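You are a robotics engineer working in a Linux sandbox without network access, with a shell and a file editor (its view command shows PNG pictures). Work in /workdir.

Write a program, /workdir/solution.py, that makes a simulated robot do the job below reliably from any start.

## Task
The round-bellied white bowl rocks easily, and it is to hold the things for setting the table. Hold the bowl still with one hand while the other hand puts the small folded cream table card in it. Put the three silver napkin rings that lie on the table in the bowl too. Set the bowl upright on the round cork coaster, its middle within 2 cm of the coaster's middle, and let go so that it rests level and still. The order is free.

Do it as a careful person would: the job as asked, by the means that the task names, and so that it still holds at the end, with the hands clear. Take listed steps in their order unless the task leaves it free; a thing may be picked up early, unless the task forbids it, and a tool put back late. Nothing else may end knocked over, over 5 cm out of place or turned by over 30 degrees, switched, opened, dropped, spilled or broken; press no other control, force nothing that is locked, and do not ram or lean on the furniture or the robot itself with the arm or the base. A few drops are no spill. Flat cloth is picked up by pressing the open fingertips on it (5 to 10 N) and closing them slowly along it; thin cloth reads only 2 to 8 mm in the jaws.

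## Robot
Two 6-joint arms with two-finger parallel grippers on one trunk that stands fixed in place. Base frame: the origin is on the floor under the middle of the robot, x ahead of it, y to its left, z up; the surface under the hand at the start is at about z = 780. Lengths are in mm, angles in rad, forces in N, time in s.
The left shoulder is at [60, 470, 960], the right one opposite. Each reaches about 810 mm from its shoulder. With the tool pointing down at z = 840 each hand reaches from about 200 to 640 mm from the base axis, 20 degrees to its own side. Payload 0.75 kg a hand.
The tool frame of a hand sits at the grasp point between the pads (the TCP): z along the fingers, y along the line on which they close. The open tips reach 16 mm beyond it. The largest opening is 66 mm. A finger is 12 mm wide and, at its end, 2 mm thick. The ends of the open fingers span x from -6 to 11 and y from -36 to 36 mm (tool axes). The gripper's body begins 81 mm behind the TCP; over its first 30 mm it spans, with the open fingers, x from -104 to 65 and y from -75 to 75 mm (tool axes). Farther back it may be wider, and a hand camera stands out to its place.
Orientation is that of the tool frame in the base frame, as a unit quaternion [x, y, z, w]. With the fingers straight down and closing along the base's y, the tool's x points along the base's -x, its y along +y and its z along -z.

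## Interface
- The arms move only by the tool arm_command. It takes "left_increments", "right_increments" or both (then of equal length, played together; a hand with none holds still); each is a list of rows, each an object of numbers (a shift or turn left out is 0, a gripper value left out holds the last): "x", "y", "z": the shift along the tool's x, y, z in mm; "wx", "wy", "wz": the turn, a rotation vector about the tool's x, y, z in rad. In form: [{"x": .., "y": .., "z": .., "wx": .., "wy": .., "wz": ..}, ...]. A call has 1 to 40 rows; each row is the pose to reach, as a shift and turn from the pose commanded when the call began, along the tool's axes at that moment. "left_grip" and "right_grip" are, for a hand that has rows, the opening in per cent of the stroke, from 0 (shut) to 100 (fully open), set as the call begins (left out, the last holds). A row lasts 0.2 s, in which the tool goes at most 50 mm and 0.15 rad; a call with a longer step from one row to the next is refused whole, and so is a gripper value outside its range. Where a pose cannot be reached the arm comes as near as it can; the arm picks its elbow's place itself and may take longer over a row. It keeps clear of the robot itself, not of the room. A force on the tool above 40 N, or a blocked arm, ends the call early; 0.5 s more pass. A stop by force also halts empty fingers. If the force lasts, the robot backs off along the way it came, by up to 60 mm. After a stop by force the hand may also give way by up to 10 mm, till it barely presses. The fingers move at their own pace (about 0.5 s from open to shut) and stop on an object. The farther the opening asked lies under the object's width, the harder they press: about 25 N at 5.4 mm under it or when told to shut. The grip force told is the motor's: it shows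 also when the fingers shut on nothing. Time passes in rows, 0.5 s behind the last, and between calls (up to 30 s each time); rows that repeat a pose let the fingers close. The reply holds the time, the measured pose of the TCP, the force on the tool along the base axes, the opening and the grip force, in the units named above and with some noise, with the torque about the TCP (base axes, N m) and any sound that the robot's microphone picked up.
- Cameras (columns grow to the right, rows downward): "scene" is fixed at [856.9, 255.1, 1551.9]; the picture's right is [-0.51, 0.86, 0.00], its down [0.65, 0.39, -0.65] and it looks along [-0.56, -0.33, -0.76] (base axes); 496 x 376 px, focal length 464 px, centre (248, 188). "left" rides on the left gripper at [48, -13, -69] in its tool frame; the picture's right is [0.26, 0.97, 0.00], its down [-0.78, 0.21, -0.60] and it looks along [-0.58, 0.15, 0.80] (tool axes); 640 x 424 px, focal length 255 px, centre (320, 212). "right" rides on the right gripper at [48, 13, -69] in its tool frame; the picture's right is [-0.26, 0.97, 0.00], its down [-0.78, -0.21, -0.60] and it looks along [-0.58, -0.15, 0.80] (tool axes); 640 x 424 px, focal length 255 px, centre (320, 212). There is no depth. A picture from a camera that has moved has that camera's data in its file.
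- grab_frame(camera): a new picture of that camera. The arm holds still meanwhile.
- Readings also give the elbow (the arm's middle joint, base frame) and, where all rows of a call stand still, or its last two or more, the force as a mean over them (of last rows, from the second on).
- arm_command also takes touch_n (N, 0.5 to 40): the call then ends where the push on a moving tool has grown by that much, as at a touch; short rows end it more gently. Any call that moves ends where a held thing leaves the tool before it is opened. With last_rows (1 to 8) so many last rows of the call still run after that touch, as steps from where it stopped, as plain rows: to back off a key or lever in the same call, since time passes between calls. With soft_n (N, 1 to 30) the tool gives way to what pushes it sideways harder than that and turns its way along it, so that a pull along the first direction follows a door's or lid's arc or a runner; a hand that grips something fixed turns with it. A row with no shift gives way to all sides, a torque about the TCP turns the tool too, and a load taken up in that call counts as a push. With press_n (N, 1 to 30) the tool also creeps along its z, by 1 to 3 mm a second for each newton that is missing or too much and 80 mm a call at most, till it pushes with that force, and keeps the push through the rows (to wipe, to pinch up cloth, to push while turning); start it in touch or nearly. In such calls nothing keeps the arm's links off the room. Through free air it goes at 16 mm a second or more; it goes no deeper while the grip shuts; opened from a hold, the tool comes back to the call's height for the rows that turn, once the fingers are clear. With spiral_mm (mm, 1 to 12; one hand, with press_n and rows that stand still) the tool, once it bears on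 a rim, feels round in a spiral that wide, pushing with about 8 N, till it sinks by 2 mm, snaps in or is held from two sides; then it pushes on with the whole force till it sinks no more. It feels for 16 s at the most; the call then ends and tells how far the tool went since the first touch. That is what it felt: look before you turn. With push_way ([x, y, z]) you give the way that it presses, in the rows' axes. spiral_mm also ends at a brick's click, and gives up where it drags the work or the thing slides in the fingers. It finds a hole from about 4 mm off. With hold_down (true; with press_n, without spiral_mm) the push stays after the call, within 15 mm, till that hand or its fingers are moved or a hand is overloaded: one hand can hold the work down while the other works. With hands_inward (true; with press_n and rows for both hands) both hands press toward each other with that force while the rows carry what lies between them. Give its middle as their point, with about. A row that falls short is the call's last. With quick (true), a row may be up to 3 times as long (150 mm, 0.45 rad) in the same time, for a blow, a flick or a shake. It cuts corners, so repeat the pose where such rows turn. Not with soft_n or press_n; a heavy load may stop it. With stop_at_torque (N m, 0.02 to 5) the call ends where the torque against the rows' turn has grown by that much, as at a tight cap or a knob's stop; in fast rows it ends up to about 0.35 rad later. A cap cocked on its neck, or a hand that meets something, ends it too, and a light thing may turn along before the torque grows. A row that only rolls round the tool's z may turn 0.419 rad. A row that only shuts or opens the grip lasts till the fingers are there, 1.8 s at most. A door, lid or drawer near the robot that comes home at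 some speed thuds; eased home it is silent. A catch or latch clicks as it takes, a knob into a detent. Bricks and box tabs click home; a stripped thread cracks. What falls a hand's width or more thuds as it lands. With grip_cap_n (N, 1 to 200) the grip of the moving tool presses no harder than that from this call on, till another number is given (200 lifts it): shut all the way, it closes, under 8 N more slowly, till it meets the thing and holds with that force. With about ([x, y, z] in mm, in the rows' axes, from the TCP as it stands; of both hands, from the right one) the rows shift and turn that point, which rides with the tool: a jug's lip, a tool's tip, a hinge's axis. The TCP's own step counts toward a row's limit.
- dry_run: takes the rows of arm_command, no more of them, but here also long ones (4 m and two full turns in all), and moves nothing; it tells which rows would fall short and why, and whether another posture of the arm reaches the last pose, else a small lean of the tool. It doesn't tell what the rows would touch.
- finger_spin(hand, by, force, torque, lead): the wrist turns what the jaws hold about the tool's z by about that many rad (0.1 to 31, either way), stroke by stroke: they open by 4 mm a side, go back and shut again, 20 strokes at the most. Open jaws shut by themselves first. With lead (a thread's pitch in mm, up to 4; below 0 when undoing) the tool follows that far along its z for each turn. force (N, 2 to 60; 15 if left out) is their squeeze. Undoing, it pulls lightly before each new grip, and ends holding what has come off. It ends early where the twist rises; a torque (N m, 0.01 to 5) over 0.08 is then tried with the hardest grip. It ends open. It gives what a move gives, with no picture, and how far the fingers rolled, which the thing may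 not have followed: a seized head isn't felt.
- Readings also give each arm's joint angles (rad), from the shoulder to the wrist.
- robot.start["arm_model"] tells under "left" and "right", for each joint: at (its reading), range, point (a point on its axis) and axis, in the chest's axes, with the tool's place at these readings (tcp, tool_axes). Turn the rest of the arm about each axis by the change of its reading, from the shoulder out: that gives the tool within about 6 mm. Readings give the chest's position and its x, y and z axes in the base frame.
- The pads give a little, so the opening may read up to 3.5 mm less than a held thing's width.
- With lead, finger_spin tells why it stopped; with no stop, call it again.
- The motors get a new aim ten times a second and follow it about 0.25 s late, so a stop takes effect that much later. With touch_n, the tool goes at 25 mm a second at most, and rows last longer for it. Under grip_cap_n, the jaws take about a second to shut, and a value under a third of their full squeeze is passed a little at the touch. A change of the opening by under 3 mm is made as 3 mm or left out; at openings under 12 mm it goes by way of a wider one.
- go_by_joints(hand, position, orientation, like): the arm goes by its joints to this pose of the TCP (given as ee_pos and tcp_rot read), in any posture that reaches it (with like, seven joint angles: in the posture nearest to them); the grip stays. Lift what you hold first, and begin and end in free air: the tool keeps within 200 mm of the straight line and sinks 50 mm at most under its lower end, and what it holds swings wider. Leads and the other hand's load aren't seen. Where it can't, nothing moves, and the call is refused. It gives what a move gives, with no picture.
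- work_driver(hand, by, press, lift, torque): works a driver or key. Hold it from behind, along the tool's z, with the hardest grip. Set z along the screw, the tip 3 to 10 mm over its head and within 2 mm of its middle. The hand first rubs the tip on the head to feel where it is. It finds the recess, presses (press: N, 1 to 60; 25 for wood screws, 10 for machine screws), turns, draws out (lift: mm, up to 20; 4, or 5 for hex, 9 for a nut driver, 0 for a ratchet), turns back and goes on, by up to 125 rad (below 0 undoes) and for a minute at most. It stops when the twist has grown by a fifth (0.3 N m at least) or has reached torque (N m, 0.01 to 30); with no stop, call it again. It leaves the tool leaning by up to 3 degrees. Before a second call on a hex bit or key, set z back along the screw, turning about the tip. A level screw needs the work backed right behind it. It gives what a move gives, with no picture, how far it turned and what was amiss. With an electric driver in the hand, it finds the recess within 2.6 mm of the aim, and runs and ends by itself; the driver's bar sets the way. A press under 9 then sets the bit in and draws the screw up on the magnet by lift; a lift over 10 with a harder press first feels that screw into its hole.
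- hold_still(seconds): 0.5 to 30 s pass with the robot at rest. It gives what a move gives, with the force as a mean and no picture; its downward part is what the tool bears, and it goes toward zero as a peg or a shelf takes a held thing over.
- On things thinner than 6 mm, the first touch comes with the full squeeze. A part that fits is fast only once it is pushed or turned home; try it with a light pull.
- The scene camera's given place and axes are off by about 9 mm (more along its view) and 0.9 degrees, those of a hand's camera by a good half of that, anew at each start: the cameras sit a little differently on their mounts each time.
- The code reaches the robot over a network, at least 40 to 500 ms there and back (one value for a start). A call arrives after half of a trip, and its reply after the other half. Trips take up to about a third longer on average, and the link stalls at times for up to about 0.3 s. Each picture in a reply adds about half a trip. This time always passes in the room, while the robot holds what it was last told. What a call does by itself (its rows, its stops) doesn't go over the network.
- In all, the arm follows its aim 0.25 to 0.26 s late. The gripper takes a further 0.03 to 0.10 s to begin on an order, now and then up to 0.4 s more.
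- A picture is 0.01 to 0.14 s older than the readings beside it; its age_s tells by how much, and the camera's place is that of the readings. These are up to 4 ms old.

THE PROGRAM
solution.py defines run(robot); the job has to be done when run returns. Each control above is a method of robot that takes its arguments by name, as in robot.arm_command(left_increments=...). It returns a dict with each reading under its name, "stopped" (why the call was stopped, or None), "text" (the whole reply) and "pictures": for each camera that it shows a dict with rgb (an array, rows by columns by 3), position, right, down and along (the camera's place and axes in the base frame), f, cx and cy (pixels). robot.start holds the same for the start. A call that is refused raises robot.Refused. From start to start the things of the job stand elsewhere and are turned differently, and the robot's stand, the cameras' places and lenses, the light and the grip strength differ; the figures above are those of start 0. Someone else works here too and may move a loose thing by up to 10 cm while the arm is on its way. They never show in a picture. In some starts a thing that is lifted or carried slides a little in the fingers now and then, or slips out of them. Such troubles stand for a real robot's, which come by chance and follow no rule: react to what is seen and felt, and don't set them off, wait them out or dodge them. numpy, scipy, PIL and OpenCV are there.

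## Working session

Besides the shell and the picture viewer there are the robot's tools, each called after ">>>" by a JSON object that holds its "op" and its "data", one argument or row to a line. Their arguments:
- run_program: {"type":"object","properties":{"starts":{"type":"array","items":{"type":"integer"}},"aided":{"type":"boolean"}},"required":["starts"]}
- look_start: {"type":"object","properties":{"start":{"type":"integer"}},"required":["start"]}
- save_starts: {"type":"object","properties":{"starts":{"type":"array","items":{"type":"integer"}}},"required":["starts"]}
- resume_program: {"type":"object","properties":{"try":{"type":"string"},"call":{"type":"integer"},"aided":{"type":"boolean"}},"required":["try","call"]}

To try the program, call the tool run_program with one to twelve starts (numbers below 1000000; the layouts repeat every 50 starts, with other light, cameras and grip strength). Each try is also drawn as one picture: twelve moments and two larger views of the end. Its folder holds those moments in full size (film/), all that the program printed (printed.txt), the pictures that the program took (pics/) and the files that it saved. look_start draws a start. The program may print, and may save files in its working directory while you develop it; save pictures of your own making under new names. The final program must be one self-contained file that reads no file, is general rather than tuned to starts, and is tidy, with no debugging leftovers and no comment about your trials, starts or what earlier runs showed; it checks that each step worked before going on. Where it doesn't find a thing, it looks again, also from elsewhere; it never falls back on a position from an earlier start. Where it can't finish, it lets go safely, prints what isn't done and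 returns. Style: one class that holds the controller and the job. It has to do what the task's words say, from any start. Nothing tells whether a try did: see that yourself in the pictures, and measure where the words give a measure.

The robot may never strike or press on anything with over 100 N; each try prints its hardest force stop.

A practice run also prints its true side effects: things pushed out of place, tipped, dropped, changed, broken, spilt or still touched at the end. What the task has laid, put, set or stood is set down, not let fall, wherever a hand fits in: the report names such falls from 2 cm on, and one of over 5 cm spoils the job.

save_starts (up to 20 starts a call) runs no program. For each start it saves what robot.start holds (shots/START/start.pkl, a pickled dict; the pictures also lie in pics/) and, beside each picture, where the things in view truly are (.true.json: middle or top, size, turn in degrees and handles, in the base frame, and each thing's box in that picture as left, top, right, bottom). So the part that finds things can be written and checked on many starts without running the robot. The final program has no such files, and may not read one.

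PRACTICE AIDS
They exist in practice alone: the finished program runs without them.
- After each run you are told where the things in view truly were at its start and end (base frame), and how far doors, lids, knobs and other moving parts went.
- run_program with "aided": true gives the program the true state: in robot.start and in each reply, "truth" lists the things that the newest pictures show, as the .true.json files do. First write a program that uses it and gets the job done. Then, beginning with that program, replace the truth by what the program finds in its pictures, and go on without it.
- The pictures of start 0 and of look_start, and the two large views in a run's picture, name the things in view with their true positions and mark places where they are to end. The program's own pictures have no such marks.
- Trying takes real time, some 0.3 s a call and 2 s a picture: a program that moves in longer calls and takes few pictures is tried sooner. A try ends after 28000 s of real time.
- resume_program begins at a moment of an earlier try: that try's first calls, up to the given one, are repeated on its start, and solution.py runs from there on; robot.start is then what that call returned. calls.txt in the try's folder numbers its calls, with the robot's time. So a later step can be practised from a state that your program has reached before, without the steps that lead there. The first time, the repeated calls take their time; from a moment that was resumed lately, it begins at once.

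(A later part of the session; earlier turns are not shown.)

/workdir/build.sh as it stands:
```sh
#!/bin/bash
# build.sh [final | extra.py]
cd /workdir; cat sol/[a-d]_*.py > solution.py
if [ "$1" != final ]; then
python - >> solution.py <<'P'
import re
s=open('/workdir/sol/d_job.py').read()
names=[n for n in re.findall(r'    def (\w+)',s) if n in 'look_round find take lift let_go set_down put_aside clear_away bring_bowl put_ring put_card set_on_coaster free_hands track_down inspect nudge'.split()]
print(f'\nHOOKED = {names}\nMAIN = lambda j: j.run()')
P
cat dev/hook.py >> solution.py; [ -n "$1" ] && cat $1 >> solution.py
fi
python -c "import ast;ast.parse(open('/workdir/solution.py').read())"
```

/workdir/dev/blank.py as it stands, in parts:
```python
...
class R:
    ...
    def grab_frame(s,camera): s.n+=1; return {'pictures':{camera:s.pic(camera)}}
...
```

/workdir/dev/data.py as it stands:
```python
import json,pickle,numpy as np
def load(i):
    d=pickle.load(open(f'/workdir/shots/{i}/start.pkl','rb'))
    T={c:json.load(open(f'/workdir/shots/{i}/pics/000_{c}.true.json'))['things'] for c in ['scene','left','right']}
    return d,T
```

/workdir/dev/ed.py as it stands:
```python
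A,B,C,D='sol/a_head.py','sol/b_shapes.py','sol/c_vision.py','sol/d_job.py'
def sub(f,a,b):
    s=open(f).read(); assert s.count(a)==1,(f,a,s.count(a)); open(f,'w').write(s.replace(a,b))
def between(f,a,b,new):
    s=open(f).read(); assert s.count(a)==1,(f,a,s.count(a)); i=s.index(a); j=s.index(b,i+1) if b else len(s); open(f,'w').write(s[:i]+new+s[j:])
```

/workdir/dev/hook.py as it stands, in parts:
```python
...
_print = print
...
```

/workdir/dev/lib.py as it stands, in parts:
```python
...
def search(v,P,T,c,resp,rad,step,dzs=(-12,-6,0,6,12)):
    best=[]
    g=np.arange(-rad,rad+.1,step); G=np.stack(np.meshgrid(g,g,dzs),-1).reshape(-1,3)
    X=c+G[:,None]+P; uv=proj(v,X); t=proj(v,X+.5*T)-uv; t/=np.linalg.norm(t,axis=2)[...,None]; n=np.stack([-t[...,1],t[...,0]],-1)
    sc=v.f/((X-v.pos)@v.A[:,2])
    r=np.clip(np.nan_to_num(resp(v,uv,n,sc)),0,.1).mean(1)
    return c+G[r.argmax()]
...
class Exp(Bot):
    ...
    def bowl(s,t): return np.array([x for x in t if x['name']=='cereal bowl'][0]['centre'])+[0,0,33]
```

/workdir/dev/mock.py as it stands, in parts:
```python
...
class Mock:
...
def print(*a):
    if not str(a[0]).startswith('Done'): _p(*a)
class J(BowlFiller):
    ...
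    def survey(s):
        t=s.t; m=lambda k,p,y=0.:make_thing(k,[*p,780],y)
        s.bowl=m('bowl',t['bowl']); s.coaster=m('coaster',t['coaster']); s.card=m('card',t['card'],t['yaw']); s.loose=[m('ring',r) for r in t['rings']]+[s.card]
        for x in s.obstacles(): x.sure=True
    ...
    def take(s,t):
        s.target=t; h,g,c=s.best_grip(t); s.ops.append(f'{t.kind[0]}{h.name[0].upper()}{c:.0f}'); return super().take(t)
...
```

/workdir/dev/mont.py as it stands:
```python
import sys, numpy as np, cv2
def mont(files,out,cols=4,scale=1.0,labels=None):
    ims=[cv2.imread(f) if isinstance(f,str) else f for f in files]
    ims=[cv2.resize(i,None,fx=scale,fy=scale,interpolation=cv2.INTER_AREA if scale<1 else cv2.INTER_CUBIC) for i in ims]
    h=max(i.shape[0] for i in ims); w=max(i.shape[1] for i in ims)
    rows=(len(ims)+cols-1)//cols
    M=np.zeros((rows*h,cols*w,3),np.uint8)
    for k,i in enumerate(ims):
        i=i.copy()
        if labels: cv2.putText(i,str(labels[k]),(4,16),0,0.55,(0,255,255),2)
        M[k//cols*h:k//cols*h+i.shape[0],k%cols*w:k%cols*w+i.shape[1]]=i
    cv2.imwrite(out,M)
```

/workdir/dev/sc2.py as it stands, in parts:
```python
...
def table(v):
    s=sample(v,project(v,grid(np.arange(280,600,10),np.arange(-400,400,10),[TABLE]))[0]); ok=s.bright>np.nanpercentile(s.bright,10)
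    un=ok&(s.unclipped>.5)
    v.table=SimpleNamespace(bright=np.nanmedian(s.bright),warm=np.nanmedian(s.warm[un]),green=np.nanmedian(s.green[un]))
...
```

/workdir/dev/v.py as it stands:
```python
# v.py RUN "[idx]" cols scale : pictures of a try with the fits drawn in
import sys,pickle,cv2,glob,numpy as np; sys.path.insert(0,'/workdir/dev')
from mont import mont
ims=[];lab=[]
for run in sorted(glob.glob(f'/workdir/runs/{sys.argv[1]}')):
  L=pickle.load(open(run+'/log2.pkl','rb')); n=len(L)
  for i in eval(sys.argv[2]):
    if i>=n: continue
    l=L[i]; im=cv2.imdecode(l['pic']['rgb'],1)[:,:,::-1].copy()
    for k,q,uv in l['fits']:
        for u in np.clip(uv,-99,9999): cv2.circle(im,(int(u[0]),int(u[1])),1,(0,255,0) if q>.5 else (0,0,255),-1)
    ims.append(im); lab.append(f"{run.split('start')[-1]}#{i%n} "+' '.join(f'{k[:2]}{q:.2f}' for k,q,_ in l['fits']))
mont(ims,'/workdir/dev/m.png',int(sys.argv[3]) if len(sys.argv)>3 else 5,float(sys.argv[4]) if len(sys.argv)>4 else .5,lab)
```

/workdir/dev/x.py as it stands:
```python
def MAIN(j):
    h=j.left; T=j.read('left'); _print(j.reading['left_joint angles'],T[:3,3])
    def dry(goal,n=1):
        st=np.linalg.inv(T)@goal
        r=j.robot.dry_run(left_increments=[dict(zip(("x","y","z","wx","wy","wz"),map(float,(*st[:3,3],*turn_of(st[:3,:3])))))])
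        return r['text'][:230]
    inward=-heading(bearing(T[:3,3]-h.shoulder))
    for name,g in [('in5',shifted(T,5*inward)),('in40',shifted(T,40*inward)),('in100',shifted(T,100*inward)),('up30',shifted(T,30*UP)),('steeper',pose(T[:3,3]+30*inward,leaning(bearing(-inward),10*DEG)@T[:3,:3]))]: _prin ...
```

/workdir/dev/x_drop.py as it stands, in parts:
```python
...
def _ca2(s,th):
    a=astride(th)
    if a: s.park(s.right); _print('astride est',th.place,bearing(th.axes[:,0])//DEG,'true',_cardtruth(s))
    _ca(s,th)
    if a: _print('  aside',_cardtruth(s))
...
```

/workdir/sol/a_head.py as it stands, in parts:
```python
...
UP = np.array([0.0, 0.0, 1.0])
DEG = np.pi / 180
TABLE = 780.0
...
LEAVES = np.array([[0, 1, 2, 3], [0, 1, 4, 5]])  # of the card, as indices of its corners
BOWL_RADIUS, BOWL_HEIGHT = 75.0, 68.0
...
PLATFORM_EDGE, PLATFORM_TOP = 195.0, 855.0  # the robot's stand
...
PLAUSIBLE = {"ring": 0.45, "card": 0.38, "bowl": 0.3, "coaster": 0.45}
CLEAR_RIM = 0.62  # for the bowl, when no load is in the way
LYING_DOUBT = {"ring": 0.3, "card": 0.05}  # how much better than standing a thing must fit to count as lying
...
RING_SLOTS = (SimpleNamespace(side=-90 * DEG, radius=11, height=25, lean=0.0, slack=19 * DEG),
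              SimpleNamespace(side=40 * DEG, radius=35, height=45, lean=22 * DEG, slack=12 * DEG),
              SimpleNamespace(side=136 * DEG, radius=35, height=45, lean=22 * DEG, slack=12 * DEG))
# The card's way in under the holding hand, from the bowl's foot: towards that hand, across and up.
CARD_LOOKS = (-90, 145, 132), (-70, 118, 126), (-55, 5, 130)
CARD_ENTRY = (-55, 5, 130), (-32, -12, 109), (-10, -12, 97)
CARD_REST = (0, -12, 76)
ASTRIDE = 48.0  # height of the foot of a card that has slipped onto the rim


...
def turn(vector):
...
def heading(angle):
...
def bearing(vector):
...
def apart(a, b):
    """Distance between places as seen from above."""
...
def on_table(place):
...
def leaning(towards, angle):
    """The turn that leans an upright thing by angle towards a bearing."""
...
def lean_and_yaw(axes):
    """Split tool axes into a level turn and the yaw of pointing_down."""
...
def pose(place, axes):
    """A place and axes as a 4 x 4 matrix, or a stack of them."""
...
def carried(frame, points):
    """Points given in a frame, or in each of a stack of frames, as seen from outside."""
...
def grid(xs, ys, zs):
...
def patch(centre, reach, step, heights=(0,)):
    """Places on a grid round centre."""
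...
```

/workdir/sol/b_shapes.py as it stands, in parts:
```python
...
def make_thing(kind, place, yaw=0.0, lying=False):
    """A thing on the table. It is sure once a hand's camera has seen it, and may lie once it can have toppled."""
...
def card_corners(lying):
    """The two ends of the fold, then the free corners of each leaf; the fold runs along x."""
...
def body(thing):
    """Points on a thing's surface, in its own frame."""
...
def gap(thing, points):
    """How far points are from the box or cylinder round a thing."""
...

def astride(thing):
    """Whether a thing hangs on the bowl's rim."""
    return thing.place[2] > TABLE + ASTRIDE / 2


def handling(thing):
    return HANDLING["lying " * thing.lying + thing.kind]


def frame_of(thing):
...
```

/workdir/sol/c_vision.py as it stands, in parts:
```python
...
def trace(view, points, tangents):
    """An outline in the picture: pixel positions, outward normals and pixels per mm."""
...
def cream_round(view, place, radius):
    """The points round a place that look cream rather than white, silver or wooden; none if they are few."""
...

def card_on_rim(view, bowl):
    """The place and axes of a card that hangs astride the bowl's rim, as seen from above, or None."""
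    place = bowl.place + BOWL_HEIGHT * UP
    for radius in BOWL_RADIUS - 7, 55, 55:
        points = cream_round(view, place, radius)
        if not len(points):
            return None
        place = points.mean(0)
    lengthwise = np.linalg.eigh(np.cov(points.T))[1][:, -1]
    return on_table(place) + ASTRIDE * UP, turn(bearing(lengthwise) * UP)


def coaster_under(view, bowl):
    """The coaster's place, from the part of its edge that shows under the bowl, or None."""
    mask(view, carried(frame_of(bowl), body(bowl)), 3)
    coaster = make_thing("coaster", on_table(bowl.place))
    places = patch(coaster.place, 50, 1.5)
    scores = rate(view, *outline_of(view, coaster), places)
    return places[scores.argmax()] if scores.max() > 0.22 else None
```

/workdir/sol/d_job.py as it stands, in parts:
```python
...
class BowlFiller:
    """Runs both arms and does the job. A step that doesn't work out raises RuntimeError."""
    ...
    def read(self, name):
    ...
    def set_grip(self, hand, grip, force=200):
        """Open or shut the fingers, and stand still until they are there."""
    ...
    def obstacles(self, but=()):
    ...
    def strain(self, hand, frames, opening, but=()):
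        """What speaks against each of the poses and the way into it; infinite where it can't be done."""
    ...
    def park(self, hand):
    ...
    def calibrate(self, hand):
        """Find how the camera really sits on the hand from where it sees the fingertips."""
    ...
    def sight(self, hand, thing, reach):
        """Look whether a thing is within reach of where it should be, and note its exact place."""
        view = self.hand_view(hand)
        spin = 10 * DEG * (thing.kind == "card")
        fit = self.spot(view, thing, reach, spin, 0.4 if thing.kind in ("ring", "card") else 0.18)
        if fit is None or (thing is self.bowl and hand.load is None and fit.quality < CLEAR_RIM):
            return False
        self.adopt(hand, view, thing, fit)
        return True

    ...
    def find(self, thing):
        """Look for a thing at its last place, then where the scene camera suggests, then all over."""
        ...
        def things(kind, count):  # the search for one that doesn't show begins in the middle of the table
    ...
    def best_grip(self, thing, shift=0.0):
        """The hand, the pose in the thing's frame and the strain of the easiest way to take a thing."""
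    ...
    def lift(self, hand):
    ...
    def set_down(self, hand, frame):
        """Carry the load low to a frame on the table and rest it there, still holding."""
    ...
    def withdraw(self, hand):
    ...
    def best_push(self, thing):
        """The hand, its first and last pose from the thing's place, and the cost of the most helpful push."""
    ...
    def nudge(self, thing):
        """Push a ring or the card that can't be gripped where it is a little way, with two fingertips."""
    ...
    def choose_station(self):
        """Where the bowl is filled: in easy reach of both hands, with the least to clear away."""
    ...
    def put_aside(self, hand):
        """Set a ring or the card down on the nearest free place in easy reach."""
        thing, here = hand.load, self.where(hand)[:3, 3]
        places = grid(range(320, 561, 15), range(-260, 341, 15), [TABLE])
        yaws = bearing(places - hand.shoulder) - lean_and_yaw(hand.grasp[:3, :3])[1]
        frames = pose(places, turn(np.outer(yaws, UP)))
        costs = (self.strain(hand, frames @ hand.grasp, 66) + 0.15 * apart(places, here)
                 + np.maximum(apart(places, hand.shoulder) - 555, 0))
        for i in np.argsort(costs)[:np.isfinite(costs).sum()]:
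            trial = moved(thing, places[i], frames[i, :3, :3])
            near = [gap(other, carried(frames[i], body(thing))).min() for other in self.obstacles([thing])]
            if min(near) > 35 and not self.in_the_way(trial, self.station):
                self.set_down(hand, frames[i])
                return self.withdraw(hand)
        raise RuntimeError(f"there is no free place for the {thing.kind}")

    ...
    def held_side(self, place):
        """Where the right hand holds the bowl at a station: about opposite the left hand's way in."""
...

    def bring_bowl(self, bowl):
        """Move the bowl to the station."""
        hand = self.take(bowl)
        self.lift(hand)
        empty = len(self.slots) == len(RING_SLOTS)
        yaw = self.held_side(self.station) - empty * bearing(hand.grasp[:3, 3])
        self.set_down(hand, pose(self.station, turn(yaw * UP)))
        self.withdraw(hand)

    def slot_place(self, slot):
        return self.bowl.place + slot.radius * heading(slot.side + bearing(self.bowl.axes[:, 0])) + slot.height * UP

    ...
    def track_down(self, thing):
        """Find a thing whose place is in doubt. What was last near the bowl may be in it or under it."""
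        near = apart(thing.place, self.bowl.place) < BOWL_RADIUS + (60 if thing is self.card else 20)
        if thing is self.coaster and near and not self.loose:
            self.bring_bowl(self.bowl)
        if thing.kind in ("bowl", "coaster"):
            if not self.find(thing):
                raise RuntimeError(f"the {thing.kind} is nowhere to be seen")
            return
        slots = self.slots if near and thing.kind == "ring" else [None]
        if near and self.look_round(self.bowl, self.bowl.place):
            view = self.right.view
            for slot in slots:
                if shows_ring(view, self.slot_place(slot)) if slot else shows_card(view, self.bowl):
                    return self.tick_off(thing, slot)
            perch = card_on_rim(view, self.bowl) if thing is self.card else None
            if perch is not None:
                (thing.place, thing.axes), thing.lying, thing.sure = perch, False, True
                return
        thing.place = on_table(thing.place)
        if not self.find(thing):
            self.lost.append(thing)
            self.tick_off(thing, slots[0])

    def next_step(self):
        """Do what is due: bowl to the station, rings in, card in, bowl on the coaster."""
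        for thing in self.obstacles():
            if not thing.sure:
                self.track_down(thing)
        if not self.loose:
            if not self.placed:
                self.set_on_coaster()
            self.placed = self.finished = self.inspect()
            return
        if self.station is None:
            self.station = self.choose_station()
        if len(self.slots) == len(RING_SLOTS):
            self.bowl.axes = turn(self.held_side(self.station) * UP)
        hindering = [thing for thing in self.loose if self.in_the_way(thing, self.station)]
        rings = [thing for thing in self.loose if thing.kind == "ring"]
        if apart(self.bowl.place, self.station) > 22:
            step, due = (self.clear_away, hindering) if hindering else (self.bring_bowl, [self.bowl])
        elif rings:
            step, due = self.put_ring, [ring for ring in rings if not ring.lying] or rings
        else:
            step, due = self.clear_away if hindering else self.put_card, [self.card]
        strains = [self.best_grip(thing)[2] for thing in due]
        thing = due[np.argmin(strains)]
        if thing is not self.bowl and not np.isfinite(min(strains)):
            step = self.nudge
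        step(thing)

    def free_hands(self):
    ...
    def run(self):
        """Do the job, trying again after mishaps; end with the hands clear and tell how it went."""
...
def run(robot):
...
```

```bash
cd /workdir; python - <<'E'
exec(open('dev/ed.py').read())
sub(A,'CARD_LOOKS = (-90, 145, 132), (-70, 118, 126), (-55, 5, 130)','CARD_LOOKS = (-120, 135, 132), (-86, 104, 126), (-55, 5, 130)')
sub(D,'''    def bring_bowl(self, bowl):
        """Move the bowl to the station."""
        hand = self.take(bowl)
        self.lift(hand)
        empty = len(self.slots) == len(RING_SLOTS)
        yaw = self.held_side(self.station) - empty * bearing(hand.grasp[:3, 3])
        self.set_down(hand, pose(self.station, turn(yaw * UP)))
        self.withdraw(hand)
''','''    def bring_bowl(self, place):
        """Move the bowl to a place on the table."""
        hand = self.take(self.bowl)
        self.lift(hand)
        empty = len(self.slots) == len(RING_SLOTS)
        yaw = self.held_side(self.station) - empty * bearing(hand.grasp[:3, 3])
        self.set_down(hand, pose(place, turn(yaw * UP)))
        self.withdraw(hand)

    def work_free(self, thing):
        """Make a thing that no hand can grip easier to get at: move the bowl off it, or else push it."""
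        places = patch(self.bowl.place, 130, 10)
        gaps = np.min([gap(other, places) + 30 * (other is self.coaster) for other in self.obstacles([self.bowl])], 0)
        places = places[(gaps > BOWL_RADIUS + 15) & (apart(places, self.station) < 130) & (places[:, 0] > 330)]
        if gap(thing, self.bowl.place) < BOWL_RADIUS + 45 and len(places):
            self.bring_bowl(places[gap(thing, places).argmax()])
        else:
            self.nudge(thing)
''')
sub(D,'''            self.bring_bowl(self.bowl)
        if thing.kind''','''            self.bring_bowl(self.station)
        if thing.kind''')
sub(D,'''        if apart(self.bowl.place, self.station) > 22:
            step, due = (self.clear_away, hindering) if hindering else (self.bring_bowl, [self.bowl])
''','''        if apart(self.bowl.place, self.station) > 22:
            if not hindering:
                return self.bring_bowl(self.station)
            step, due = self.clear_away, hindering
''')
sub(D,'''        thing = due[np.argmin(strains)]
        if thing is not self.bowl and not np.isfinite(min(strains)):
            step = self.nudge
        step(thing)
''','''        (step if np.isfinite(min(strains)) else self.work_free)(due[np.argmin(strains)])
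''')
E
cat > dev/t44.py <<'E'
# coverage: a dropped card / ring round the bowl at the station
import sys; sys.path.insert(0,'/workdir/dev')
from mock import *
import mock, collections
from multiprocessing import Pool
def one(seed):
    rng=np.random.default_rng(seed); r=Mock(); j=J(r); r.job=j; j.t=things(seed%40); j.ops=[]; j.survey(); out=[]
    mock.print=lambda *a: out.append(a[0])
    j.station=j.choose_station(); j.bowl.place=j.station.copy(); j.bowl.axes=turn(j.held_side(j.station)*UP)
    kind=KIND
    while True:
        th=make_thing(kind,j.station+rng.uniform(60,220)*heading(rng.uniform(-3.2,3.2)),rng.uniform(-3.2,3.2),rng.random()<(.8 if kind=='card' else .3))
        P=carried(frame_of(th),body(th))
        if th.place[0]>250 and (apart(P,j.station)>np.interp(P[:,2]-780,[0,20,40,68],[34,59,70,77])).all() and gap(j.coaster,P).min()>0: break
    th.sure=True; p0=th.place.copy()
    if kind=='card': j.card=th; j.loose=[th]; j.slots=[]
    else: j.card.place=np.array([420.,330,780]); j.loose=[th,j.card]; j.slots=list(RING_SLOTS[2:])
    j.get_ready=lambda:None
    def td(t): t.sure=True
    j.track_down=td
    n=j.nudge
    def nn(t): j.op='nudge'; j.target=t; n(t); j.ops.append('N')
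    j.nudge=nn
    j.run()
    return seed,(p0-j.station)[:2],p0[:2],th.lying,round(bearing(th.axes[:,0])/DEG),j.finished and not j.loose,' '.join(j.ops),len(out),r.minroom,out[:1]
KIND=sys.argv[1]
if __name__=='__main__':
    R=Pool(8).map(one,range(int(sys.argv[2])))
    print('ok',sum(r[5] for r in R),'of',len(R),'steps',collections.Counter(len(r[6].split()) for r in R if r[5]).most_common())
    for r in [r for r in R if not r[5]][:25]: print(*r[:5],r[6][:60],*r[7:])
E
nproc; time python dev/t44.py card 160
```

```text
2
ok 127 of 160 steps [(3, 42), (2, 29), (5, 24), (6, 13), (4, 7), (7, 7), (8, 3), (11, 1), (9, 1)]
0 [  16. -161.] [ 376. -181.] True -168 N bR40 N N bR23 bR23 bR23 bR23 bR23 bR23 bR23 bR23 bR23 bR23 1 (7, 'bring_bowl') ['Not done: a card is not in the bowl; the bowl was not seen on the middle of the coaster.']
1 [ 66. -47.] [426. -87.] True -109 bR30 N N 9 (0, 'bring_bowl') ['Mishap: no hand can get at the card.']
20 [102. -26.] [492. -56.] True -139 bR4 N bR9 bR9 bR9 bR9 bR9 bR9 bR9 bR9 bR9 bR9 bR9 bR9 bR9 bR 1 (5, 'bring_bowl') ['Not done: a card is not in the bowl; the bowl was not seen on the middle of the coaster.']
22 [  63. -121.] [ 423. -161.] True -104 bR22 N N bR12 bR12 bR12 bR12 bR12 bR12 bR12 bR12 bR12 bR12 b 1 (20, 'bring_bowl') ['Not done: a card is not in the bowl; the bowl was not seen on the middle of the coaster.']
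26 [ -18. -138.] [ 342. -158.] True -159 bR30 N N bR32 bR32 bR32 bR32 bR32 bR32 bR32 bR32 bR32 bR32 b 1 (12, 'bring_bowl') ['Not done: a card is not in the bowl; the bowl was not seen on the middle of the coaster.']
27 [  64. -159.] [ 414. -209.] True -139 N bR23 N N bR12 bR12 bR12 bR12 bR12 bR12 bR12 bR12 bR12 bR12 1 (25, 'bring_bowl') ['Not done: a card is not in the bowl; the bowl was not seen on the middle of the coaster.']
30 [ 88. -43.] [448. -63.] True -150 bR14 N bR12 bR12 bR12 bR12 bR12 bR12 bR12 bR12 bR12 bR12 bR1 1 (0, 'bring_bowl') ['Not done: a card is not in the bowl; the bowl was not seen on the middle of the coaster.']
31 [  65. -207.] [ 425. -227.] False 33 N N bR27 N N bR9 bR9 bR9 bR9 bR9 bR9 bR9 bR9 bR9 bR9 bR9 bR9 1 (21, 'bring_bowl') ['Not done: a card is not in the bowl; the bowl was not seen on the middle of the coaster.']
33 [119.  56.] [479.  36.] True 141 bR4 cL25> bR4 bR4 bR4 bR4 bR4 bR4 bR4 bR4 bR4 bR4 bR4 bR4 bR 1 (18, 'bring_bowl') ['Not done: a card is not in the bowl; the bowl was not seen on the middle of the coaster.']
35 [ 133. -171.] [ 493. -191.] True 177 N bR4 N N cL96> cL97> cL103> cL112> cL111> cL105> cL104> cL1 9 (11, 'clear_away') ['Mishap: there is no free place for the card.']
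36 [169.  12.] [529.  -8.] False 13  9 (99, '') ['Mishap: no hand can get at the card.']
37 [ 88. 148.] [448. 128.] True -158 bR4 bR4 bR4 bR4 bR4 bR4 bR4 bR4 bR4 bR4 bR4 bR4 bR4 bR4 bR4  1 (50, 'bring_bowl') ['Not done: a card is not in the bowl; the bowl was not seen on the middle of the coaster.']
42 [170. -70.] [530. -90.] True 144 N bR4 cL39> bR4 bR4 bR4 bR4 bR4 bR4 bR4 bR4 bR4 bR4 bR4 bR4  1 (22, 'nudge') ['Not done: a card is not in the bowl; the bowl was not seen on the middle of the coaster.']
57 [166. -34.] [516. -84.] True 125 bR5 cL87> cL90> cL92> cL94> cL106> cL89> cL101> cL105> 9 (0, 'clear_away') ['Mishap: there is no free place for the card.']
60 [188.  63.] [578.  33.] False 172 N N N N N N N N N N N N N N N N N N N N N N N N N N N N N N  1 (-15, 'nudge') ['Not done: a card is not in the bowl; the bowl was not seen on the middle of the coaster.']
64 [209.  31.] [569.  11.] True -159 N N N 9 (2, 'nudge') ['Mishap: no hand can get at the card.']
69 [151.  26.] [511.   6.] True 142 bR4 cL25> bR4 bR4 bR4 bR4 bR4 bR4 bR4 bR4 bR4 bR4 bR4 bR4 bR 1 (25, 'clear_away') ['Not done: a card is not in the bowl; the bowl was not seen on the middle of the coaster.']
71 [99. 18.] [459.  -2.] True 142 bR4 cL22> bR4 bR4 bR4 bR4 bR4 bR4 bR4 bR4 bR4 bR4 bR4 bR4 bR 1 (9, 'bring_bowl') ['Not done: a card is not in the bowl; the bowl was not seen on the middle of the coaster.']
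72 [-104.   25.] [256.   5.] True 149 bR4 9 (0, 'bring_bowl') ['Mishap: no hand can get at the card.']
76 [ 55. -78.] [415. -98.] True -114 bR39 N bR12 bR12 bR12 bR12 bR12 bR12 bR12 bR12 bR12 bR12 bR1 1 (0, 'bring_bowl') ['Not done: a card is not in the bowl; the bowl was not seen on the middle of the coaster.']
77 [176.  60.] [536.  40.] True -94 N N 9 (0, 'nudge') ['Mishap: no hand can get at the card.']
81 [ -35. -125.] [ 325. -165.] True 151 bR4 N cL108> cL110> cL115> cL125> cL113> cL110> cL128> cL122 9 (-1, 'clear_away') ['Mishap: there is no free place for the card.']
83 [-108.  -25.] [252. -45.] True 47 bR4 9 (6, 'bring_bowl') ['Mishap: no hand can get at the card.']
95 [124. -19.] [484. -39.] True -124 bR4 N N bR8 bR5 bR4 bR4 bR4 bR4 bR4 bR4 bR4 bR4 bR4 bR4 bR4  1 (10, 'nudge') ['Not done: a card is not in the bowl; the bowl was not seen on the middle of the coaster.']
98 [ 83. -67.] [443. -87.] True -127 bR22 N N N bR8 bR5 bR4 bR4 bR4 bR4 bR4 bR4 bR4 bR4 bR4 bR4 b 1 (5, 'nudge') ['Not done: a card is not in the bowl; the bowl was not seen on the middle of the coaster.']
real	0m58.906s
user	1m51.310s
sys	0m0.722s
```

```bash
cd /workdir; python - <<'E'
exec(open('dev/ed.py').read())
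between(D,'    def work_free(self, thing):','    def slot_place','''    def work_free(self, thing):
        """Shift a thing that can't be gripped where it is. If the bowl leaves no room for that, it goes first."""
        if not np.isfinite(self.best_push(thing)[2]) and gap(thing, self.bowl.place) < BOWL_RADIUS + 60:
            places = patch(self.station, 120, 10)
            free = [gap(other, places) > BOWL_RADIUS + (-15 if other is self.coaster else 15)
                    for other in self.obstacles([self.bowl])]
            places = places[np.all([places[:, 0] > PLATFORM_EDGE + 135, *free], 0)]
            if len(places):
                self.bring_bowl(places[gap(thing, places).argmax()])
        (self.clear_away if np.isfinite(self.best_grip(thing)[2]) else self.nudge)(thing)

''')
sub(D,'''        places = grid(range(320, 561, 15), range(-260, 341, 15), [TABLE])
        yaws = bearing(places - hand.shoulder) - lean_and_yaw(hand.grasp[:3, :3])[1]
        frames = pose(places, turn(np.outer(yaws, UP)))
        costs = (self.strain(hand, frames @ hand.grasp, 66) + 0.15 * apart(places, here)
                 + np.maximum(apart(places, hand.shoulder) - 555, 0))
''','''        x, y, twist = grid(range(320, 561, 15), range(-260, 341, 15), (-60, 0, 60)).T
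        places = np.c_[x, y, 0 * x + TABLE]
        yaws = bearing(places - hand.shoulder) - lean_and_yaw(hand.grasp[:3, :3])[1] + twist * DEG
        frames = pose(places, turn(np.outer(yaws, UP)))
        costs = (self.strain(hand, frames @ hand.grasp, 66) + 0.15 * apart(places, here) + 0.5 * abs(twist)
                 + np.maximum(apart(places, hand.shoulder) - 555, 0))
''')
s=open('dev/t44.py').read()
s=s.replace("th.place[0]>250 and","th.place[0]>250 and (len(sys.argv)<4 or (th.place[1]>j.station[1]-30 and th.place[0]<500)) and").replace('Pool(8)','Pool(2)')
open('dev/t44.py','w').write(s)
E
time python dev/t44.py card 200 near; python dev/t44.py card 120 | cut -c1-170
```

```text
ok 192 of 200 steps [(3, 71), (2, 62), (5, 30), (6, 15), (7, 5), (4, 4), (30, 1), (8, 1), (11, 1), (9, 1), (10, 1)]
38 [129. -13.] [489. -33.] True -134 N N N N N N N 9 (2, 'nudge') ['Mishap: no hand can get at the card.']
43 [-106.   27.] [254.   7.] True 124 bR4 9 (2, 'bring_bowl') ['Mishap: no hand can get at the card.']
72 [-104.   25.] [256.   5.] True 149 bR4 9 (0, 'bring_bowl') ['Mishap: no hand can get at the card.']
83 [-108.  -25.] [252. -45.] True 47 bR4 9 (6, 'bring_bowl') ['Mishap: no hand can get at the card.']
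125 [-103.    5.] [257. -15.] True 59 bR4 9 (4, 'bring_bowl') ['Mishap: no hand can get at the card.']
151 [134. -18.] [494. -38.] False 179 N N N N N N N N N N N N N N N N N N N N N N N N N N N N N N  1 (-14, 'nudge') ['Not done: a card is not in the bowl; the bowl was not seen on the middle of the coaster.']
174 [-110.  176.] [250. 156.] True 155  9 (99, '') ['Mishap: no hand can get at the card.']
181 [-106.   77.] [254.  57.] False 134 bR4 9 (16, 'bring_bowl') ['Mishap: no hand can get at the card.']
ok 111 of 120 steps [(3, 32), (2, 22), (5, 18), (4, 8), (6, 8), (7, 7), (11, 4), (8, 3), (10, 3), (15, 1), (9, 1), (30, 1), (12, 1), (20, 1), (16, 1)]
16 [136. -65.] [496. -85.] True -149 N N N N N N 9 (1, 'nudge') ['Mishap: no hand can get at the card.']
22 [  63. -121.] [ 423. -161.] True -104 N N N N N N N N N N N N N N N N N N N N N N N N N N N N N N  1 (0, 'nudge') ['Not done: a card is not in the bowl; the bowl was n
60 [188.  63.] [578.  33.] False 172 N N N N N N N N N N N N N N N N N N N N N N N N N N N N N N  1 (-15, 'nudge') ['Not done: a card is not in the bowl; the bowl was not
64 [209.  31.] [569.  11.] True -159 N N N 9 (2, 'nudge') ['Mishap: no hand can get at the card.']
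72 [-104.   25.] [256.   5.] True 149 bR4 9 (0, 'bring_bowl') ['Mishap: no hand can get at the card.']
77 [176.  60.] [536.  40.] True -94 N N 9 (0, 'nudge') ['Mishap: no hand can get at the card.']
83 [-108.  -25.] [252. -45.] True 47 bR4 9 (6, 'bring_bowl') ['Mishap: no hand can get at the card.']
100 [158. 112.] [548.  82.] True -77 N 9 (10, 'nudge') ['Mishap: no hand can get at the card.']
106 [-107.  -32.] [253. -52.] True 50 bR4 9 (2, 'bring_bowl') ['Mishap: no hand can get at the card.']
real	1m33.312s
user	2m40.648s
sys	0m1.207s
```

```bash
cd /workdir; cp sol/d_job.py /tmp/d_keep.py; python - <<'E'
exec(open('dev/ed.py').read())
between(D,'    def work_free(self, thing):','    def slot_place','''    def work_free(self, thing):
        """Shift a thing that can't be gripped where it is. If the bowl leaves no room for that, it goes first."""
        _, (first, last), cost = self.best_push(thing)
        if not np.isfinite(cost + self.best_grip(thing, (last - first)[:3, 3])[2]):
            places = patch(self.station, 120, 10)
            free = [gap(other, places) > BOWL_RADIUS + (-15 if other is self.coaster else 15)
                    for other in self.obstacles([self.bowl])]
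            gaps = gap(thing, places) * np.all([places[:, 0] > PLATFORM_EDGE + 135, *free], 0)
            if gap(thing, self.bowl.place) < min(BOWL_RADIUS + 60, gaps.max() - 25):
                self.bring_bowl(places[gaps.argmax()])
        (self.clear_away if np.isfinite(self.best_grip(thing)[2]) else self.nudge)(thing)

''')
E
time python dev/t44.py card 200 near| cut -c1-170; python dev/t44.py card 120 | cut -c1-170;  python dev/t44.py ring 100 | cut -c1-170
```

```text
ok 194 of 200 steps [(3, 71), (2, 62), (5, 29), (6, 17), (7, 6), (8, 3), (4, 3), (9, 2), (11, 1)]
43 [-106.   27.] [254.   7.] True 124 bR4 9 (2, 'bring_bowl') ['Mishap: no hand can get at the card.']
72 [-104.   25.] [256.   5.] True 149 bR4 9 (0, 'bring_bowl') ['Mishap: no hand can get at the card.']
83 [-108.  -25.] [252. -45.] True 47 bR4 9 (6, 'bring_bowl') ['Mishap: no hand can get at the card.']
125 [-103.    5.] [257. -15.] True 59 bR4 9 (4, 'bring_bowl') ['Mishap: no hand can get at the card.']
174 [-110.  176.] [250. 156.] True 155  9 (99, '') ['Mishap: no hand can get at the card.']
181 [-106.   77.] [254.  57.] False 134 bR4 9 (16, 'bring_bowl') ['Mishap: no hand can get at the card.']
ok 113 of 120 steps [(3, 32), (2, 22), (5, 17), (6, 13), (4, 8), (9, 6), (7, 4), (8, 4), (10, 4), (12, 2), (11, 1)]
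60 [188.  63.] [578.  33.] False 172 N N N N N N N N N N N N N N N N N N N N N N N N N N N N N N  1 (-15, 'nudge') ['Not done: a card is not in the bowl; the bowl was not
64 [209.  31.] [569.  11.] True -159 N N N 9 (2, 'nudge') ['Mishap: no hand can get at the card.']
72 [-104.   25.] [256.   5.] True 149 bR4 9 (0, 'bring_bowl') ['Mishap: no hand can get at the card.']
77 [176.  60.] [536.  40.] True -94 N N 9 (0, 'nudge') ['Mishap: no hand can get at the card.']
83 [-108.  -25.] [252. -45.] True 47 bR4 9 (6, 'bring_bowl') ['Mishap: no hand can get at the card.']
100 [158. 112.] [548.  82.] True -77 N 9 (10, 'nudge') ['Mishap: no hand can get at the card.']
106 [-107.  -32.] [253. -52.] True 50 bR4 9 (2, 'bring_bowl') ['Mishap: no hand can get at the card.']
ok 100 of 100 steps [(3, 100)]
real	0m58.044s
user	1m52.380s
sys	0m1.220s
```

```bash
cd /workdir; python - <<'E'
import glob,re
for d in sorted(glob.glob('runs/03[3-9]_*')+glob.glob('runs/04*')+glob.glob('runs/05*')):
    try: L=open(d+'/trace.txt').read().split('\n')
    except: continue
    out=[]
    for i,l in enumerate(L):
        if 'PRINT Mishap: the card slipped' in l:
            at=re.search(r'\[(.*?)\]',L[i-1])
            for k in L[i+1:]:
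                m=re.search(r'(take|nudge) card\[(.*?)\]',k)
                if m: out.append(f"({','.join(at[1].replace('.','').split()) if at else ''})>({','.join(m[2].replace('.','').split())})"); break
                if 'shows_card True' in k: out.append('in'); break
    if out and '127' not in d and '038' not in d: print(d[5:],*out)
E
```

```text
033_start70 (358,165,886)>(379,166) in
033_start81 (409,160,900)>(337,114) (365,107,925)>(348,104)
035_start54 (322,173,857)>(337,147)
039_start113 (355,12,900)>(326,-143)
039_start116 (435,136,876)>(443,127)
039_start119 in
042_start119 (356,184,894)>(328,207) (375,83,904)>(336,116)
042_start122 (406,119,907)>(377,95) (430,114,854)>(452,80)
042_start124 (407,115,839)>(414,88)
043_start129 (435,91,891)>(455,67)
043_start132 (427,112,929)>(393,83)
047_start137 (376,-23,868)>(363,-129)
047_start139 (405,125,880)>(394,121) (413,125,892)>(387,129) (459,112,927)>(394,77)
047_start150 (433,129,898)>(409,105)
048_start125 (471,135,928)>(428,95)
049_start157 in
049_start158 in
049_start159 (379,157,850)>(385,141)
049_start160 (471,135,926)>(416,112) (452,125,904)>(402,103)
049_start162 (478,154,892)>(463,149)
050_start120 (475,131,926)>(442,90) (464,96,923)>(426,74) (411,127,855)>(416,116) in
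050_start152 in
050_start153 (388,74,912)>(415,80)
050_start154 in
050_start155 in
050_start156 (382,78,919)>(412,111)
050_start161 in
050_start163 in
```

```bash
cd /workdir; cat > dev/x_rim.py <<'E'
def _cardtruth(j):
    T=j.robot.grab_frame(camera='scene').get('truth') or []
    t=[t for t in T if t['name']=='table card']
    return f"{np.array(t[0]['centre'])} y{t[0]['yaw']:.0f} t{t[0]['tilt']}" if t else 'unseen'
_ca=BowlFiller.clear_away
def _ca2(s,th):
    _print('est',th.place,bearing(th.axes[:,0])//DEG,'true',_cardtruth(s))
    _ca(s,th); s.park(s.left); _print('  aside',_cardtruth(s))
BowlFiller.clear_away=_ca2
def MAIN(s):
    s.bowl=make_thing('bowl',[*BOWL,780]); s.station=s.bowl.place.copy(); s.bowl.axes=turn(s.held_side(s.station)*UP); s.coaster=make_thing('coaster',[*COASTER,780]); s.card=make_thing('card',[*CARD,780]); s.loose=[s.card]; s.slots=[]
    def ready():
        for h in s.hands: s.park(h); s.set_grip(h,100); s.calibrate(h)
    s.get_ready=ready; s.run()
E
(cat dev/x_rim.py; echo "BOWL,COASTER,CARD=(370,-21),(380,-328),(345,30)") > /tmp/x.py; ./build.sh /tmp/x.py; sed -n 166,172p runs/049_start158/calls.txt | cut -c1-80;  sed -n 158,166p runs/050_start153/calls.txt | cut -c1-80
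```

```text
166 247.1 s grab_frame
167 248.9 s arm_command
168 251.1 s arm_command
169 251.2 s grab_frame
170 254.5 s arm_command
171 256.7 s arm_command
172 256.8 s grab_frame
158 252.1 s grab_frame
159 253.9 s arm_command
160 256.2 s arm_command
161 256.4 s grab_frame
162 259.8 s arm_command
163 262.1 s arm_command
164 262.3 s grab_frame
165 264.5 s arm_command
166 264.7 s grab_frame
```

>>> {"op": "resume_program", "data": {
  "try": "049_start158",
  "call": 168,
  "aided": true
}}

```text
start 158: the program ran to its end; ended at 431 s after 93 calls; force stops 0; side effects: none; picture: runs/051_start158/film.png
truly, at the start (base frame, mm): cereal bowl middle [468.0, -156.0, 814.0], turned 0.0 degrees; table card middle [394.0, 46.0, 808.0], turned -13.0 degrees; bowl top [468.0, -156.0, 788.0], turned 0.0 degrees; napkin ring middle [505.0, -24.0, 794.0], turned -78.0 degrees; napkin ring middle [366.0, 216.0, 794.0], turned -55.0 degrees; napkin ring middle [604.0, 131.0, 794.0], turned 147.0 degrees; coaster top [373.0, -335.0, 786.0], turned 55.0 degrees; coaster middle [373.0, -335.0, 783.0], turned 55.0 degrees
truly, at the end (base frame, mm): cereal bowl middle [374.0, -29.0, 814.0], turned -16.0 degrees; table card middle [357.0, 37.0, 850.0], turned 31.0 degrees; bowl top [374.0, -29.0, 788.0], turned -16.0 degrees; napkin ring middle [362.0, -27.0, 802.0], turned -108.0 degrees; napkin ring middle [402.0, -48.0, 819.0], turned -45.0 degrees; napkin ring middle [386.0, -4.0, 815.0], turned 29.0 degrees; coaster top [373.0, -335.0, 786.0], turned 55.0 degrees; coaster middle [373.0, -335.0, 783.0], turned 55.0 degrees; shed antler middle [641.0, 662.0, 861.0], turned 84.0 degrees
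est [356.  28. 828.] -143.0 true [351.  42. 856.] y25 t30
c19 Mishap: the bowl is not where it was.
est [355.  28. 828.] -143.0 true [351.  42. 856.] y25 t30
c34 Mishap: the card slipped out of the left hand.
est [355.  25. 828.] -150.0 true [353.  42. 850.] y29 t32
c44 Mishap: the bowl is not where it was.
est [355.  25. 828.] -150.0 true [353.  42. 850.] y29 t32
c52 Mishap: the bowl is not where it was.
est [355.  25. 828.] -150.0 true [353.  42. 850.] y29 t32
c66 Mishap: the card slipped out of the left hand.
est [359.  19. 828.] -145.0 true [357.  37. 850.] y31 t31
c76 Mishap: the bowl is not where it was.
est [359.  20. 828.] -145.0 true [357.  37. 850.] y31 t31
c84 Mishap: the bowl is not where it was.
est [359.  19. 828.] -145.0 true [357.  37. 850.] y31 t31
c92 Mishap: the bowl is not where it was.
c93 Not done: a card is not in the bowl; the bowl was not seen on the middle of the coaster.
```

```bash
cd /workdir; sed -n 8,62p runs/051_start158/trace.txt | cut -c1-130; python dev/v.py 051_start158 "range(3,15)" 4 0.55
```

```text
 261.3 c  6 find bowl[370. -21.]
 261.3 c  6 look_round bowl[370. -21.]
 261.3 c  7       cmd r 12 [ 345.  -55. 1009.] o 65.5 F [-12. -20.  -8.]
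 264.5 c  8     seek #2 bowl 135 q0.76 s0.99 [365. -30. 780.] d [-5. -9.  0.] tilt [ 1. -1.] 0.9s
 264.5 c  8     seek #2 card 45 q0.38 s0.84 [353.  54. 795.] d [ 8. 24. 15.] tilt [2. 0.] 0.1s
 264.5 c  8 track_down coaster[ 380. -328.]
 264.5 c  8 find coaster[ 380. -328.]
 264.5 c  8 look_round coaster[ 380. -328.]
 264.5 c  9       cmd r 10 [ 345. -344.  996.] o 65.5 F [14.  7.  3.]
 268.2 c 10     seek #3 coaster 135 q1.00 s1.00 [ 370. -335.  777.] d [-10.  -7.  -3.] tilt [-1. -1.] 0.5s
 268.2 c 10 track_down card[345.  30.]
 268.2 c 10 look_round bowl[368. -27.]
 268.2 c 11       cmd r 10 [ 347.  -62. 1008.] o 65.5 F [-13. -20.  -8.]
 271.3 c 12     seek #4 bowl 135 q0.78 s0.97 [373. -29. 783.] d [ 5. -2.  3.] tilt [0. 1.] 0.9s
 271.3 c 12     seek #4 card 45 q0.34 s0.76 [348.  56. 787.] d [ 3. 26.  7.] tilt [1. 0.] 0.1s
 271.3 c 12      shows_card False
 271.3 c 12      card_on_rim (array([356.,  28., 828.]), np.float64(-143.0))
 271.3 c 13 clear_away card[356.  28.]
 271.3 c 13 take card[356.  28.]
 271.3 c 14       cmd r 12 [ 294. -424. 1008.] o 65.5 F [13.  3.  3.]
 275.6 c 15       cmd l 22 [405.  66. 996.] o 45.9 F [-19.  18.  -8.]
 280.6 c 16       cmd l 3 [396.  58. 954.] o 45.9 F [ 14. -12.   4.]
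 281.8 c 17     seek #6 bowl 35 q0.66 s0.85 [367. -35. 789.] d [-3. -8.  9.] tilt [ 3. -0.] 0.1s
 281.8 c 18       cmd l 5 [381.  48. 905.] o 45.9 F [ 14. -13.   1.]
 283.6 c 19     seek #7 bowl 15 q0.62 s0.81 [368. -26. 780.] d [ 1. -1. -0.] tilt [-0.  0.] 0.0s
 283.6 c 19 PRINT Mishap: the bowl is not where it was.
 283.6 c 19 free_hands
 283.6 c 20       cmd l 5 [381.  48. 905.] o 45.9 F [ 12. -12.   1.]
 285.3 c 21       cmd l 8 [ 406.   65. 1011.] o 45.9 F [-13.  12.  -5.]
 287.5 c 21 track_down bowl[367. -26.]
 287.5 c 21 find bowl[367. -26.]
 287.5 c 21 look_round bowl[367. -26.]
 287.5 c 22       cmd l 23 [ 293.  422. 1008.] o 45.9 F [10. -4.  4.]
 292.7 c 23       cmd r 12 [ 346.  -60. 1011.] o 65.5 F [-14. -20.  -8.]
 295.6 c 24     seek #8 bowl 135 q0.78 s0.97 [370. -27. 780.] d [ 3. -1. -0.] tilt [-0.  0.] 0.9s
 295.6 c 25 clear_away card[355.  28.]
 295.6 c 25 take card[355.  28.]
 295.6 c 26       cmd r 12 [ 294. -424. 1007.] o 65.5 F [12.  4.  3.]
 299.7 c 27       cmd l 23 [ 406.   67. 1000.] o 45.9 F [-18.  16.  -7.]
 304.9 c 28       cmd l 3 [397.  58. 959.] o 45.9 F [ 12. -10.   5.]
 306.1 c 29     seek #10 bowl 35 q0.69 s0.88 [368. -25. 780.] d [-1.  2. -0.] tilt [0. 0.] 0.1s
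 306.1 c 30       cmd l 5 [381.  48. 920.] o 45.9 F [ 4. -2.  5.]
 307.8 c 31     seek #11 bowl 15 q0.65 s0.85 [368. -26. 780.] d [ 1. -0. -0.] tilt [-0.  0.] 0.0s
 307.8 c 32       cmd l 6 [369.  40. 875.] o 45.9 F [ 3. -2.  6.]
 309.8 c 33       cmd l 5 [367.  39. 873.] o 32.8 F [-8. 10.  2.]
 312.1 c 33 lift left
 312.1 c 34       cmd l 6 [367.  41. 890.] o 19.3 F [ 0.  0. -0.] stopped in row 4 (left hand): the held thing left the tool; the 
 314.2 c 34 PRINT Mishap: the card slipped out of the left hand.
 314.2 c 34 free_hands
 314.2 c 35       cmd l 5 [367.  41. 890.] o 36.4 F [ 2. -1.  0.]
 316.0 c 36       cmd l 8 [391.  58. 969.] o 36.4 F [-6.  5. -7.]
 318.1 c 36 track_down card[354.  31.]
 318.1 c 36 look_round bowl[367. -26.]
 318.1 c 37       cmd l 23 [ 291.  422. 1002.] o 36.4 F [11. -3.  4.]
 323.3 c 38       cmd r 12 [ 344.  -62. 1010.] o 65.5 F [-13. -20.  -9.]
```

View /workdir/dev/m.png

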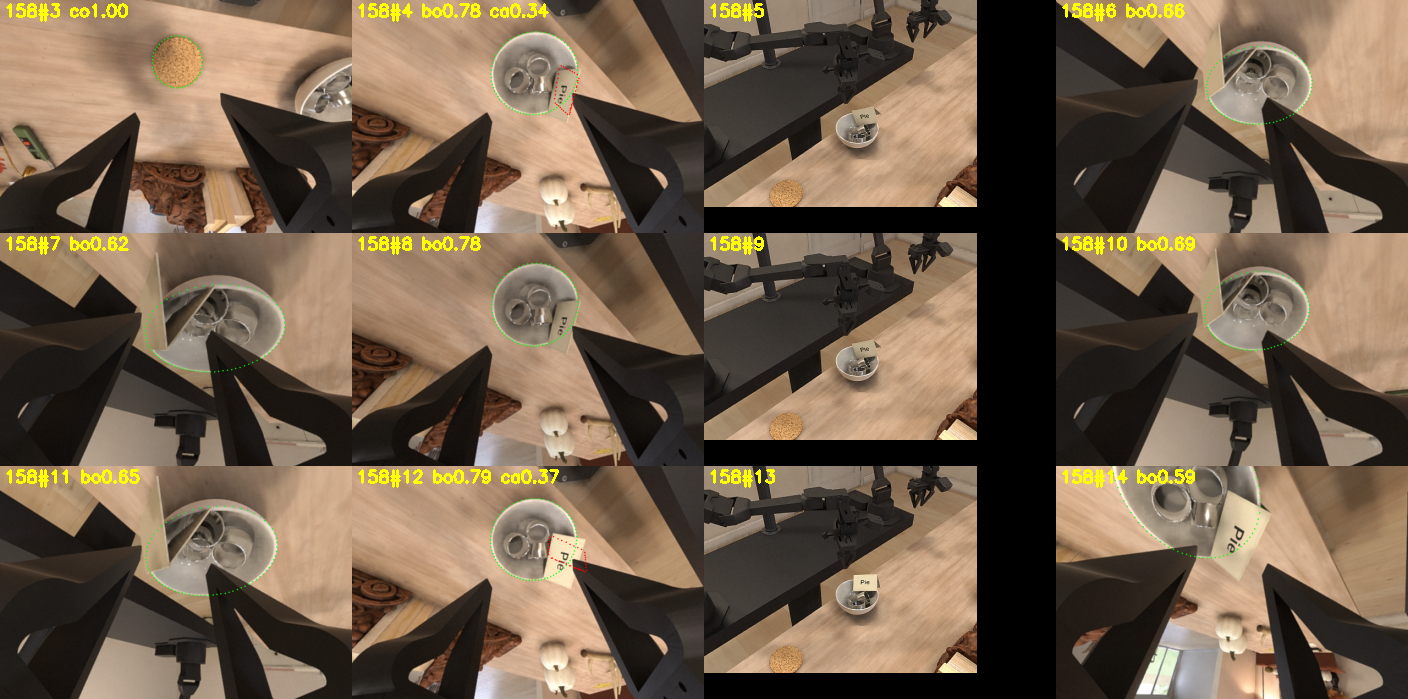

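```bash
cd /workdir; python - <<'E'
exec(open('dev/ed.py').read())
between(C,'def card_on_rim(view, bowl):','def coaster_under','''def card_on_rim(view, bowl):
    """The place and axes of a card that is hooked over the bowl's rim, or None. Only its inner leaf shows."""
    middle = bowl.place + (BOWL_HEIGHT + 12) * UP
    for radius in BOWL_RADIUS - 7, 55, 55:
        points = cream_round(view, middle, radius)
        if not len(points):
            return None
        middle = points.mean(0)
    across = np.linalg.eigh(np.cov(points.T))[1][:, 1]
    outward = bearing(across * (across @ (middle - bowl.place)))
    axes = leaning(outward, 28 * DEG) @ turn((outward + np.pi / 2) * UP)
    return middle - axes @ card_corners(False)[LEAVES[0]].mean(0), axes


''')
sub(A,'ASTRIDE = 48.0  # height of the foot of a card that has slipped onto the rim\n','')
between(B,'def astride(thing):','def handling','''def on_rim(thing):
    """Whether a thing hangs on the bowl instead of resting on the table."""
    return thing.place[2] > TABLE + BOWL_HEIGHT / 2


''')
s=open(D).read().replace('astride(','on_rim('); open(D,'w').write(s)
sub(D,'''        if fit is None or (thing is self.bowl and hand.load is None and fit.quality < CLEAR_RIM):
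''','''        clear = thing is self.bowl and hand.load is None and not on_rim(self.card)
        if fit is None or (clear and fit.quality < CLEAR_RIM):
''')
sub(D,'''        thing.place = on_table(thing.place)
        if not self.find(thing):
''','''        if not self.find(thing):
''')
sub(D,'''        slots = self.slots if near and thing.kind == "ring" else [None]
''','''        thing.place, thing.axes = on_table(thing.place), turn(bearing(thing.axes[:, 0]) * UP)
        slots = self.slots if near and thing.kind == "ring" else [None]
''')
sub(A,'# for the bowl, when no load is in the way','# for the bowl, when nothing hides its rim')
E
sed -i 's/astride(th)/on_rim(th)/' dev/x_drop.py; (cat dev/x_rim.py; echo "BOWL,COASTER,CARD=(370,-21),(380,-328),(345,30)") > /tmp/x.py; ./build.sh /tmp/x.py
```

```text
(no output)
```

>>> {"op": "resume_program", "data": {
  "try": "049_start158",
  "call": 168,
  "aided": true
}}

```text
start 158: the program ran to its end; ended at 419 s after 74 calls; force stops 0; side effects: none; picture: runs/052_start158/film.png
truly, at the start (base frame, mm): cereal bowl middle [468.0, -156.0, 814.0], turned 0.0 degrees; table card middle [394.0, 46.0, 808.0], turned -13.0 degrees; bowl top [468.0, -156.0, 788.0], turned 0.0 degrees; napkin ring middle [505.0, -24.0, 794.0], turned -78.0 degrees; napkin ring middle [366.0, 216.0, 794.0], turned -55.0 degrees; napkin ring middle [604.0, 131.0, 794.0], turned 147.0 degrees; coaster top [373.0, -335.0, 786.0], turned 55.0 degrees; coaster middle [373.0, -335.0, 783.0], turned 55.0 degrees
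truly, at the end (base frame, mm): cereal bowl middle [369.0, -22.0, 814.0], turned -16.0 degrees; table card middle [351.0, 42.0, 856.0], turned 25.0 degrees; napkin ring middle [357.0, -19.0, 802.0], turned -108.0 degrees; napkin ring middle [398.0, -40.0, 820.0], turned -52.0 degrees; napkin ring middle [379.0, 4.0, 816.0], turned 20.0 degrees; coaster top [373.0, -335.0, 786.0], turned 55.0 degrees; coaster middle [373.0, -335.0, 783.0], turned 55.0 degrees
est [357.  22. 830.] -142.0 true [351.  42. 856.] y25 t30
c17 Mishap: the bowl is not where it was.
est [357.  21. 830.] -142.0 true [351.  42. 856.] y25 t30
c25 Mishap: the bowl is not where it was.
est [356.  22. 830.] -142.0 true [351.  42. 856.] y25 t30
c33 Mishap: the bowl is not where it was.
est [357.  21. 830.] -142.0 true [351.  42. 856.] y25 t30
c41 Mishap: the bowl is not where it was.
est [357.  22. 830.] -142.0 true [351.  42. 856.] y25 t30
c49 Mishap: the bowl is not where it was.
est [356.  20. 830.] -142.0 true [351.  42. 856.] y25 t30
c57 Mishap: the bowl is not where it was.
est [356.  22. 830.] -142.0 true [351.  42. 856.] y25 t30
c65 Mishap: the bowl is not where it was.
est [357.  21. 830.] -142.0 true [351.  42. 856.] y25 t30
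c73 Mishap: the bowl is not where it was.
c74 Not done: a card is not in the bowl; the bowl was not seen on the middle of the coaster.
```

```bash
cd /workdir; sed -n 22,33p runs/052_start158/trace.txt | cut -c1-130; python dev/v.py 052_start158 "[4,6,9]" 3 0.6
```

```text
 271.3 c 12     seek #4 card 45 q0.32 s0.87 [370.  43. 792.] d [25. 13. 12.] tilt [2. 0.] 0.1s
 271.3 c 12      shows_card False
 271.3 c 12      card_on_rim (array([357.,  22., 830.]), np.float64(-142.0))
 271.3 c 13 clear_away card[357.  22.]
 271.3 c 13 take card[357.  22.]
 271.3 c 14       cmd r 12 [ 294. -423. 1009.] o 65.5 F [14.  4.  3.]
 275.4 c 15       cmd l 24 [359. 116. 978.] o 45.9 F [-10.   9.  -0.]
 280.7 c 16       cmd l 2 [362.  98. 947.] o 45.9 F [-8.  9.  1.]
 281.7 c 17     seek #6 bowl 35 q0.73 s0.97 [375. -30. 790.] d [ 5. -3. 10.] tilt [2. 1.] 0.0s
 281.7 c 17 PRINT Mishap: the bowl is not where it was.
 281.7 c 17 free_hands
 281.7 c 17 track_down bowl[370. -26.]
```

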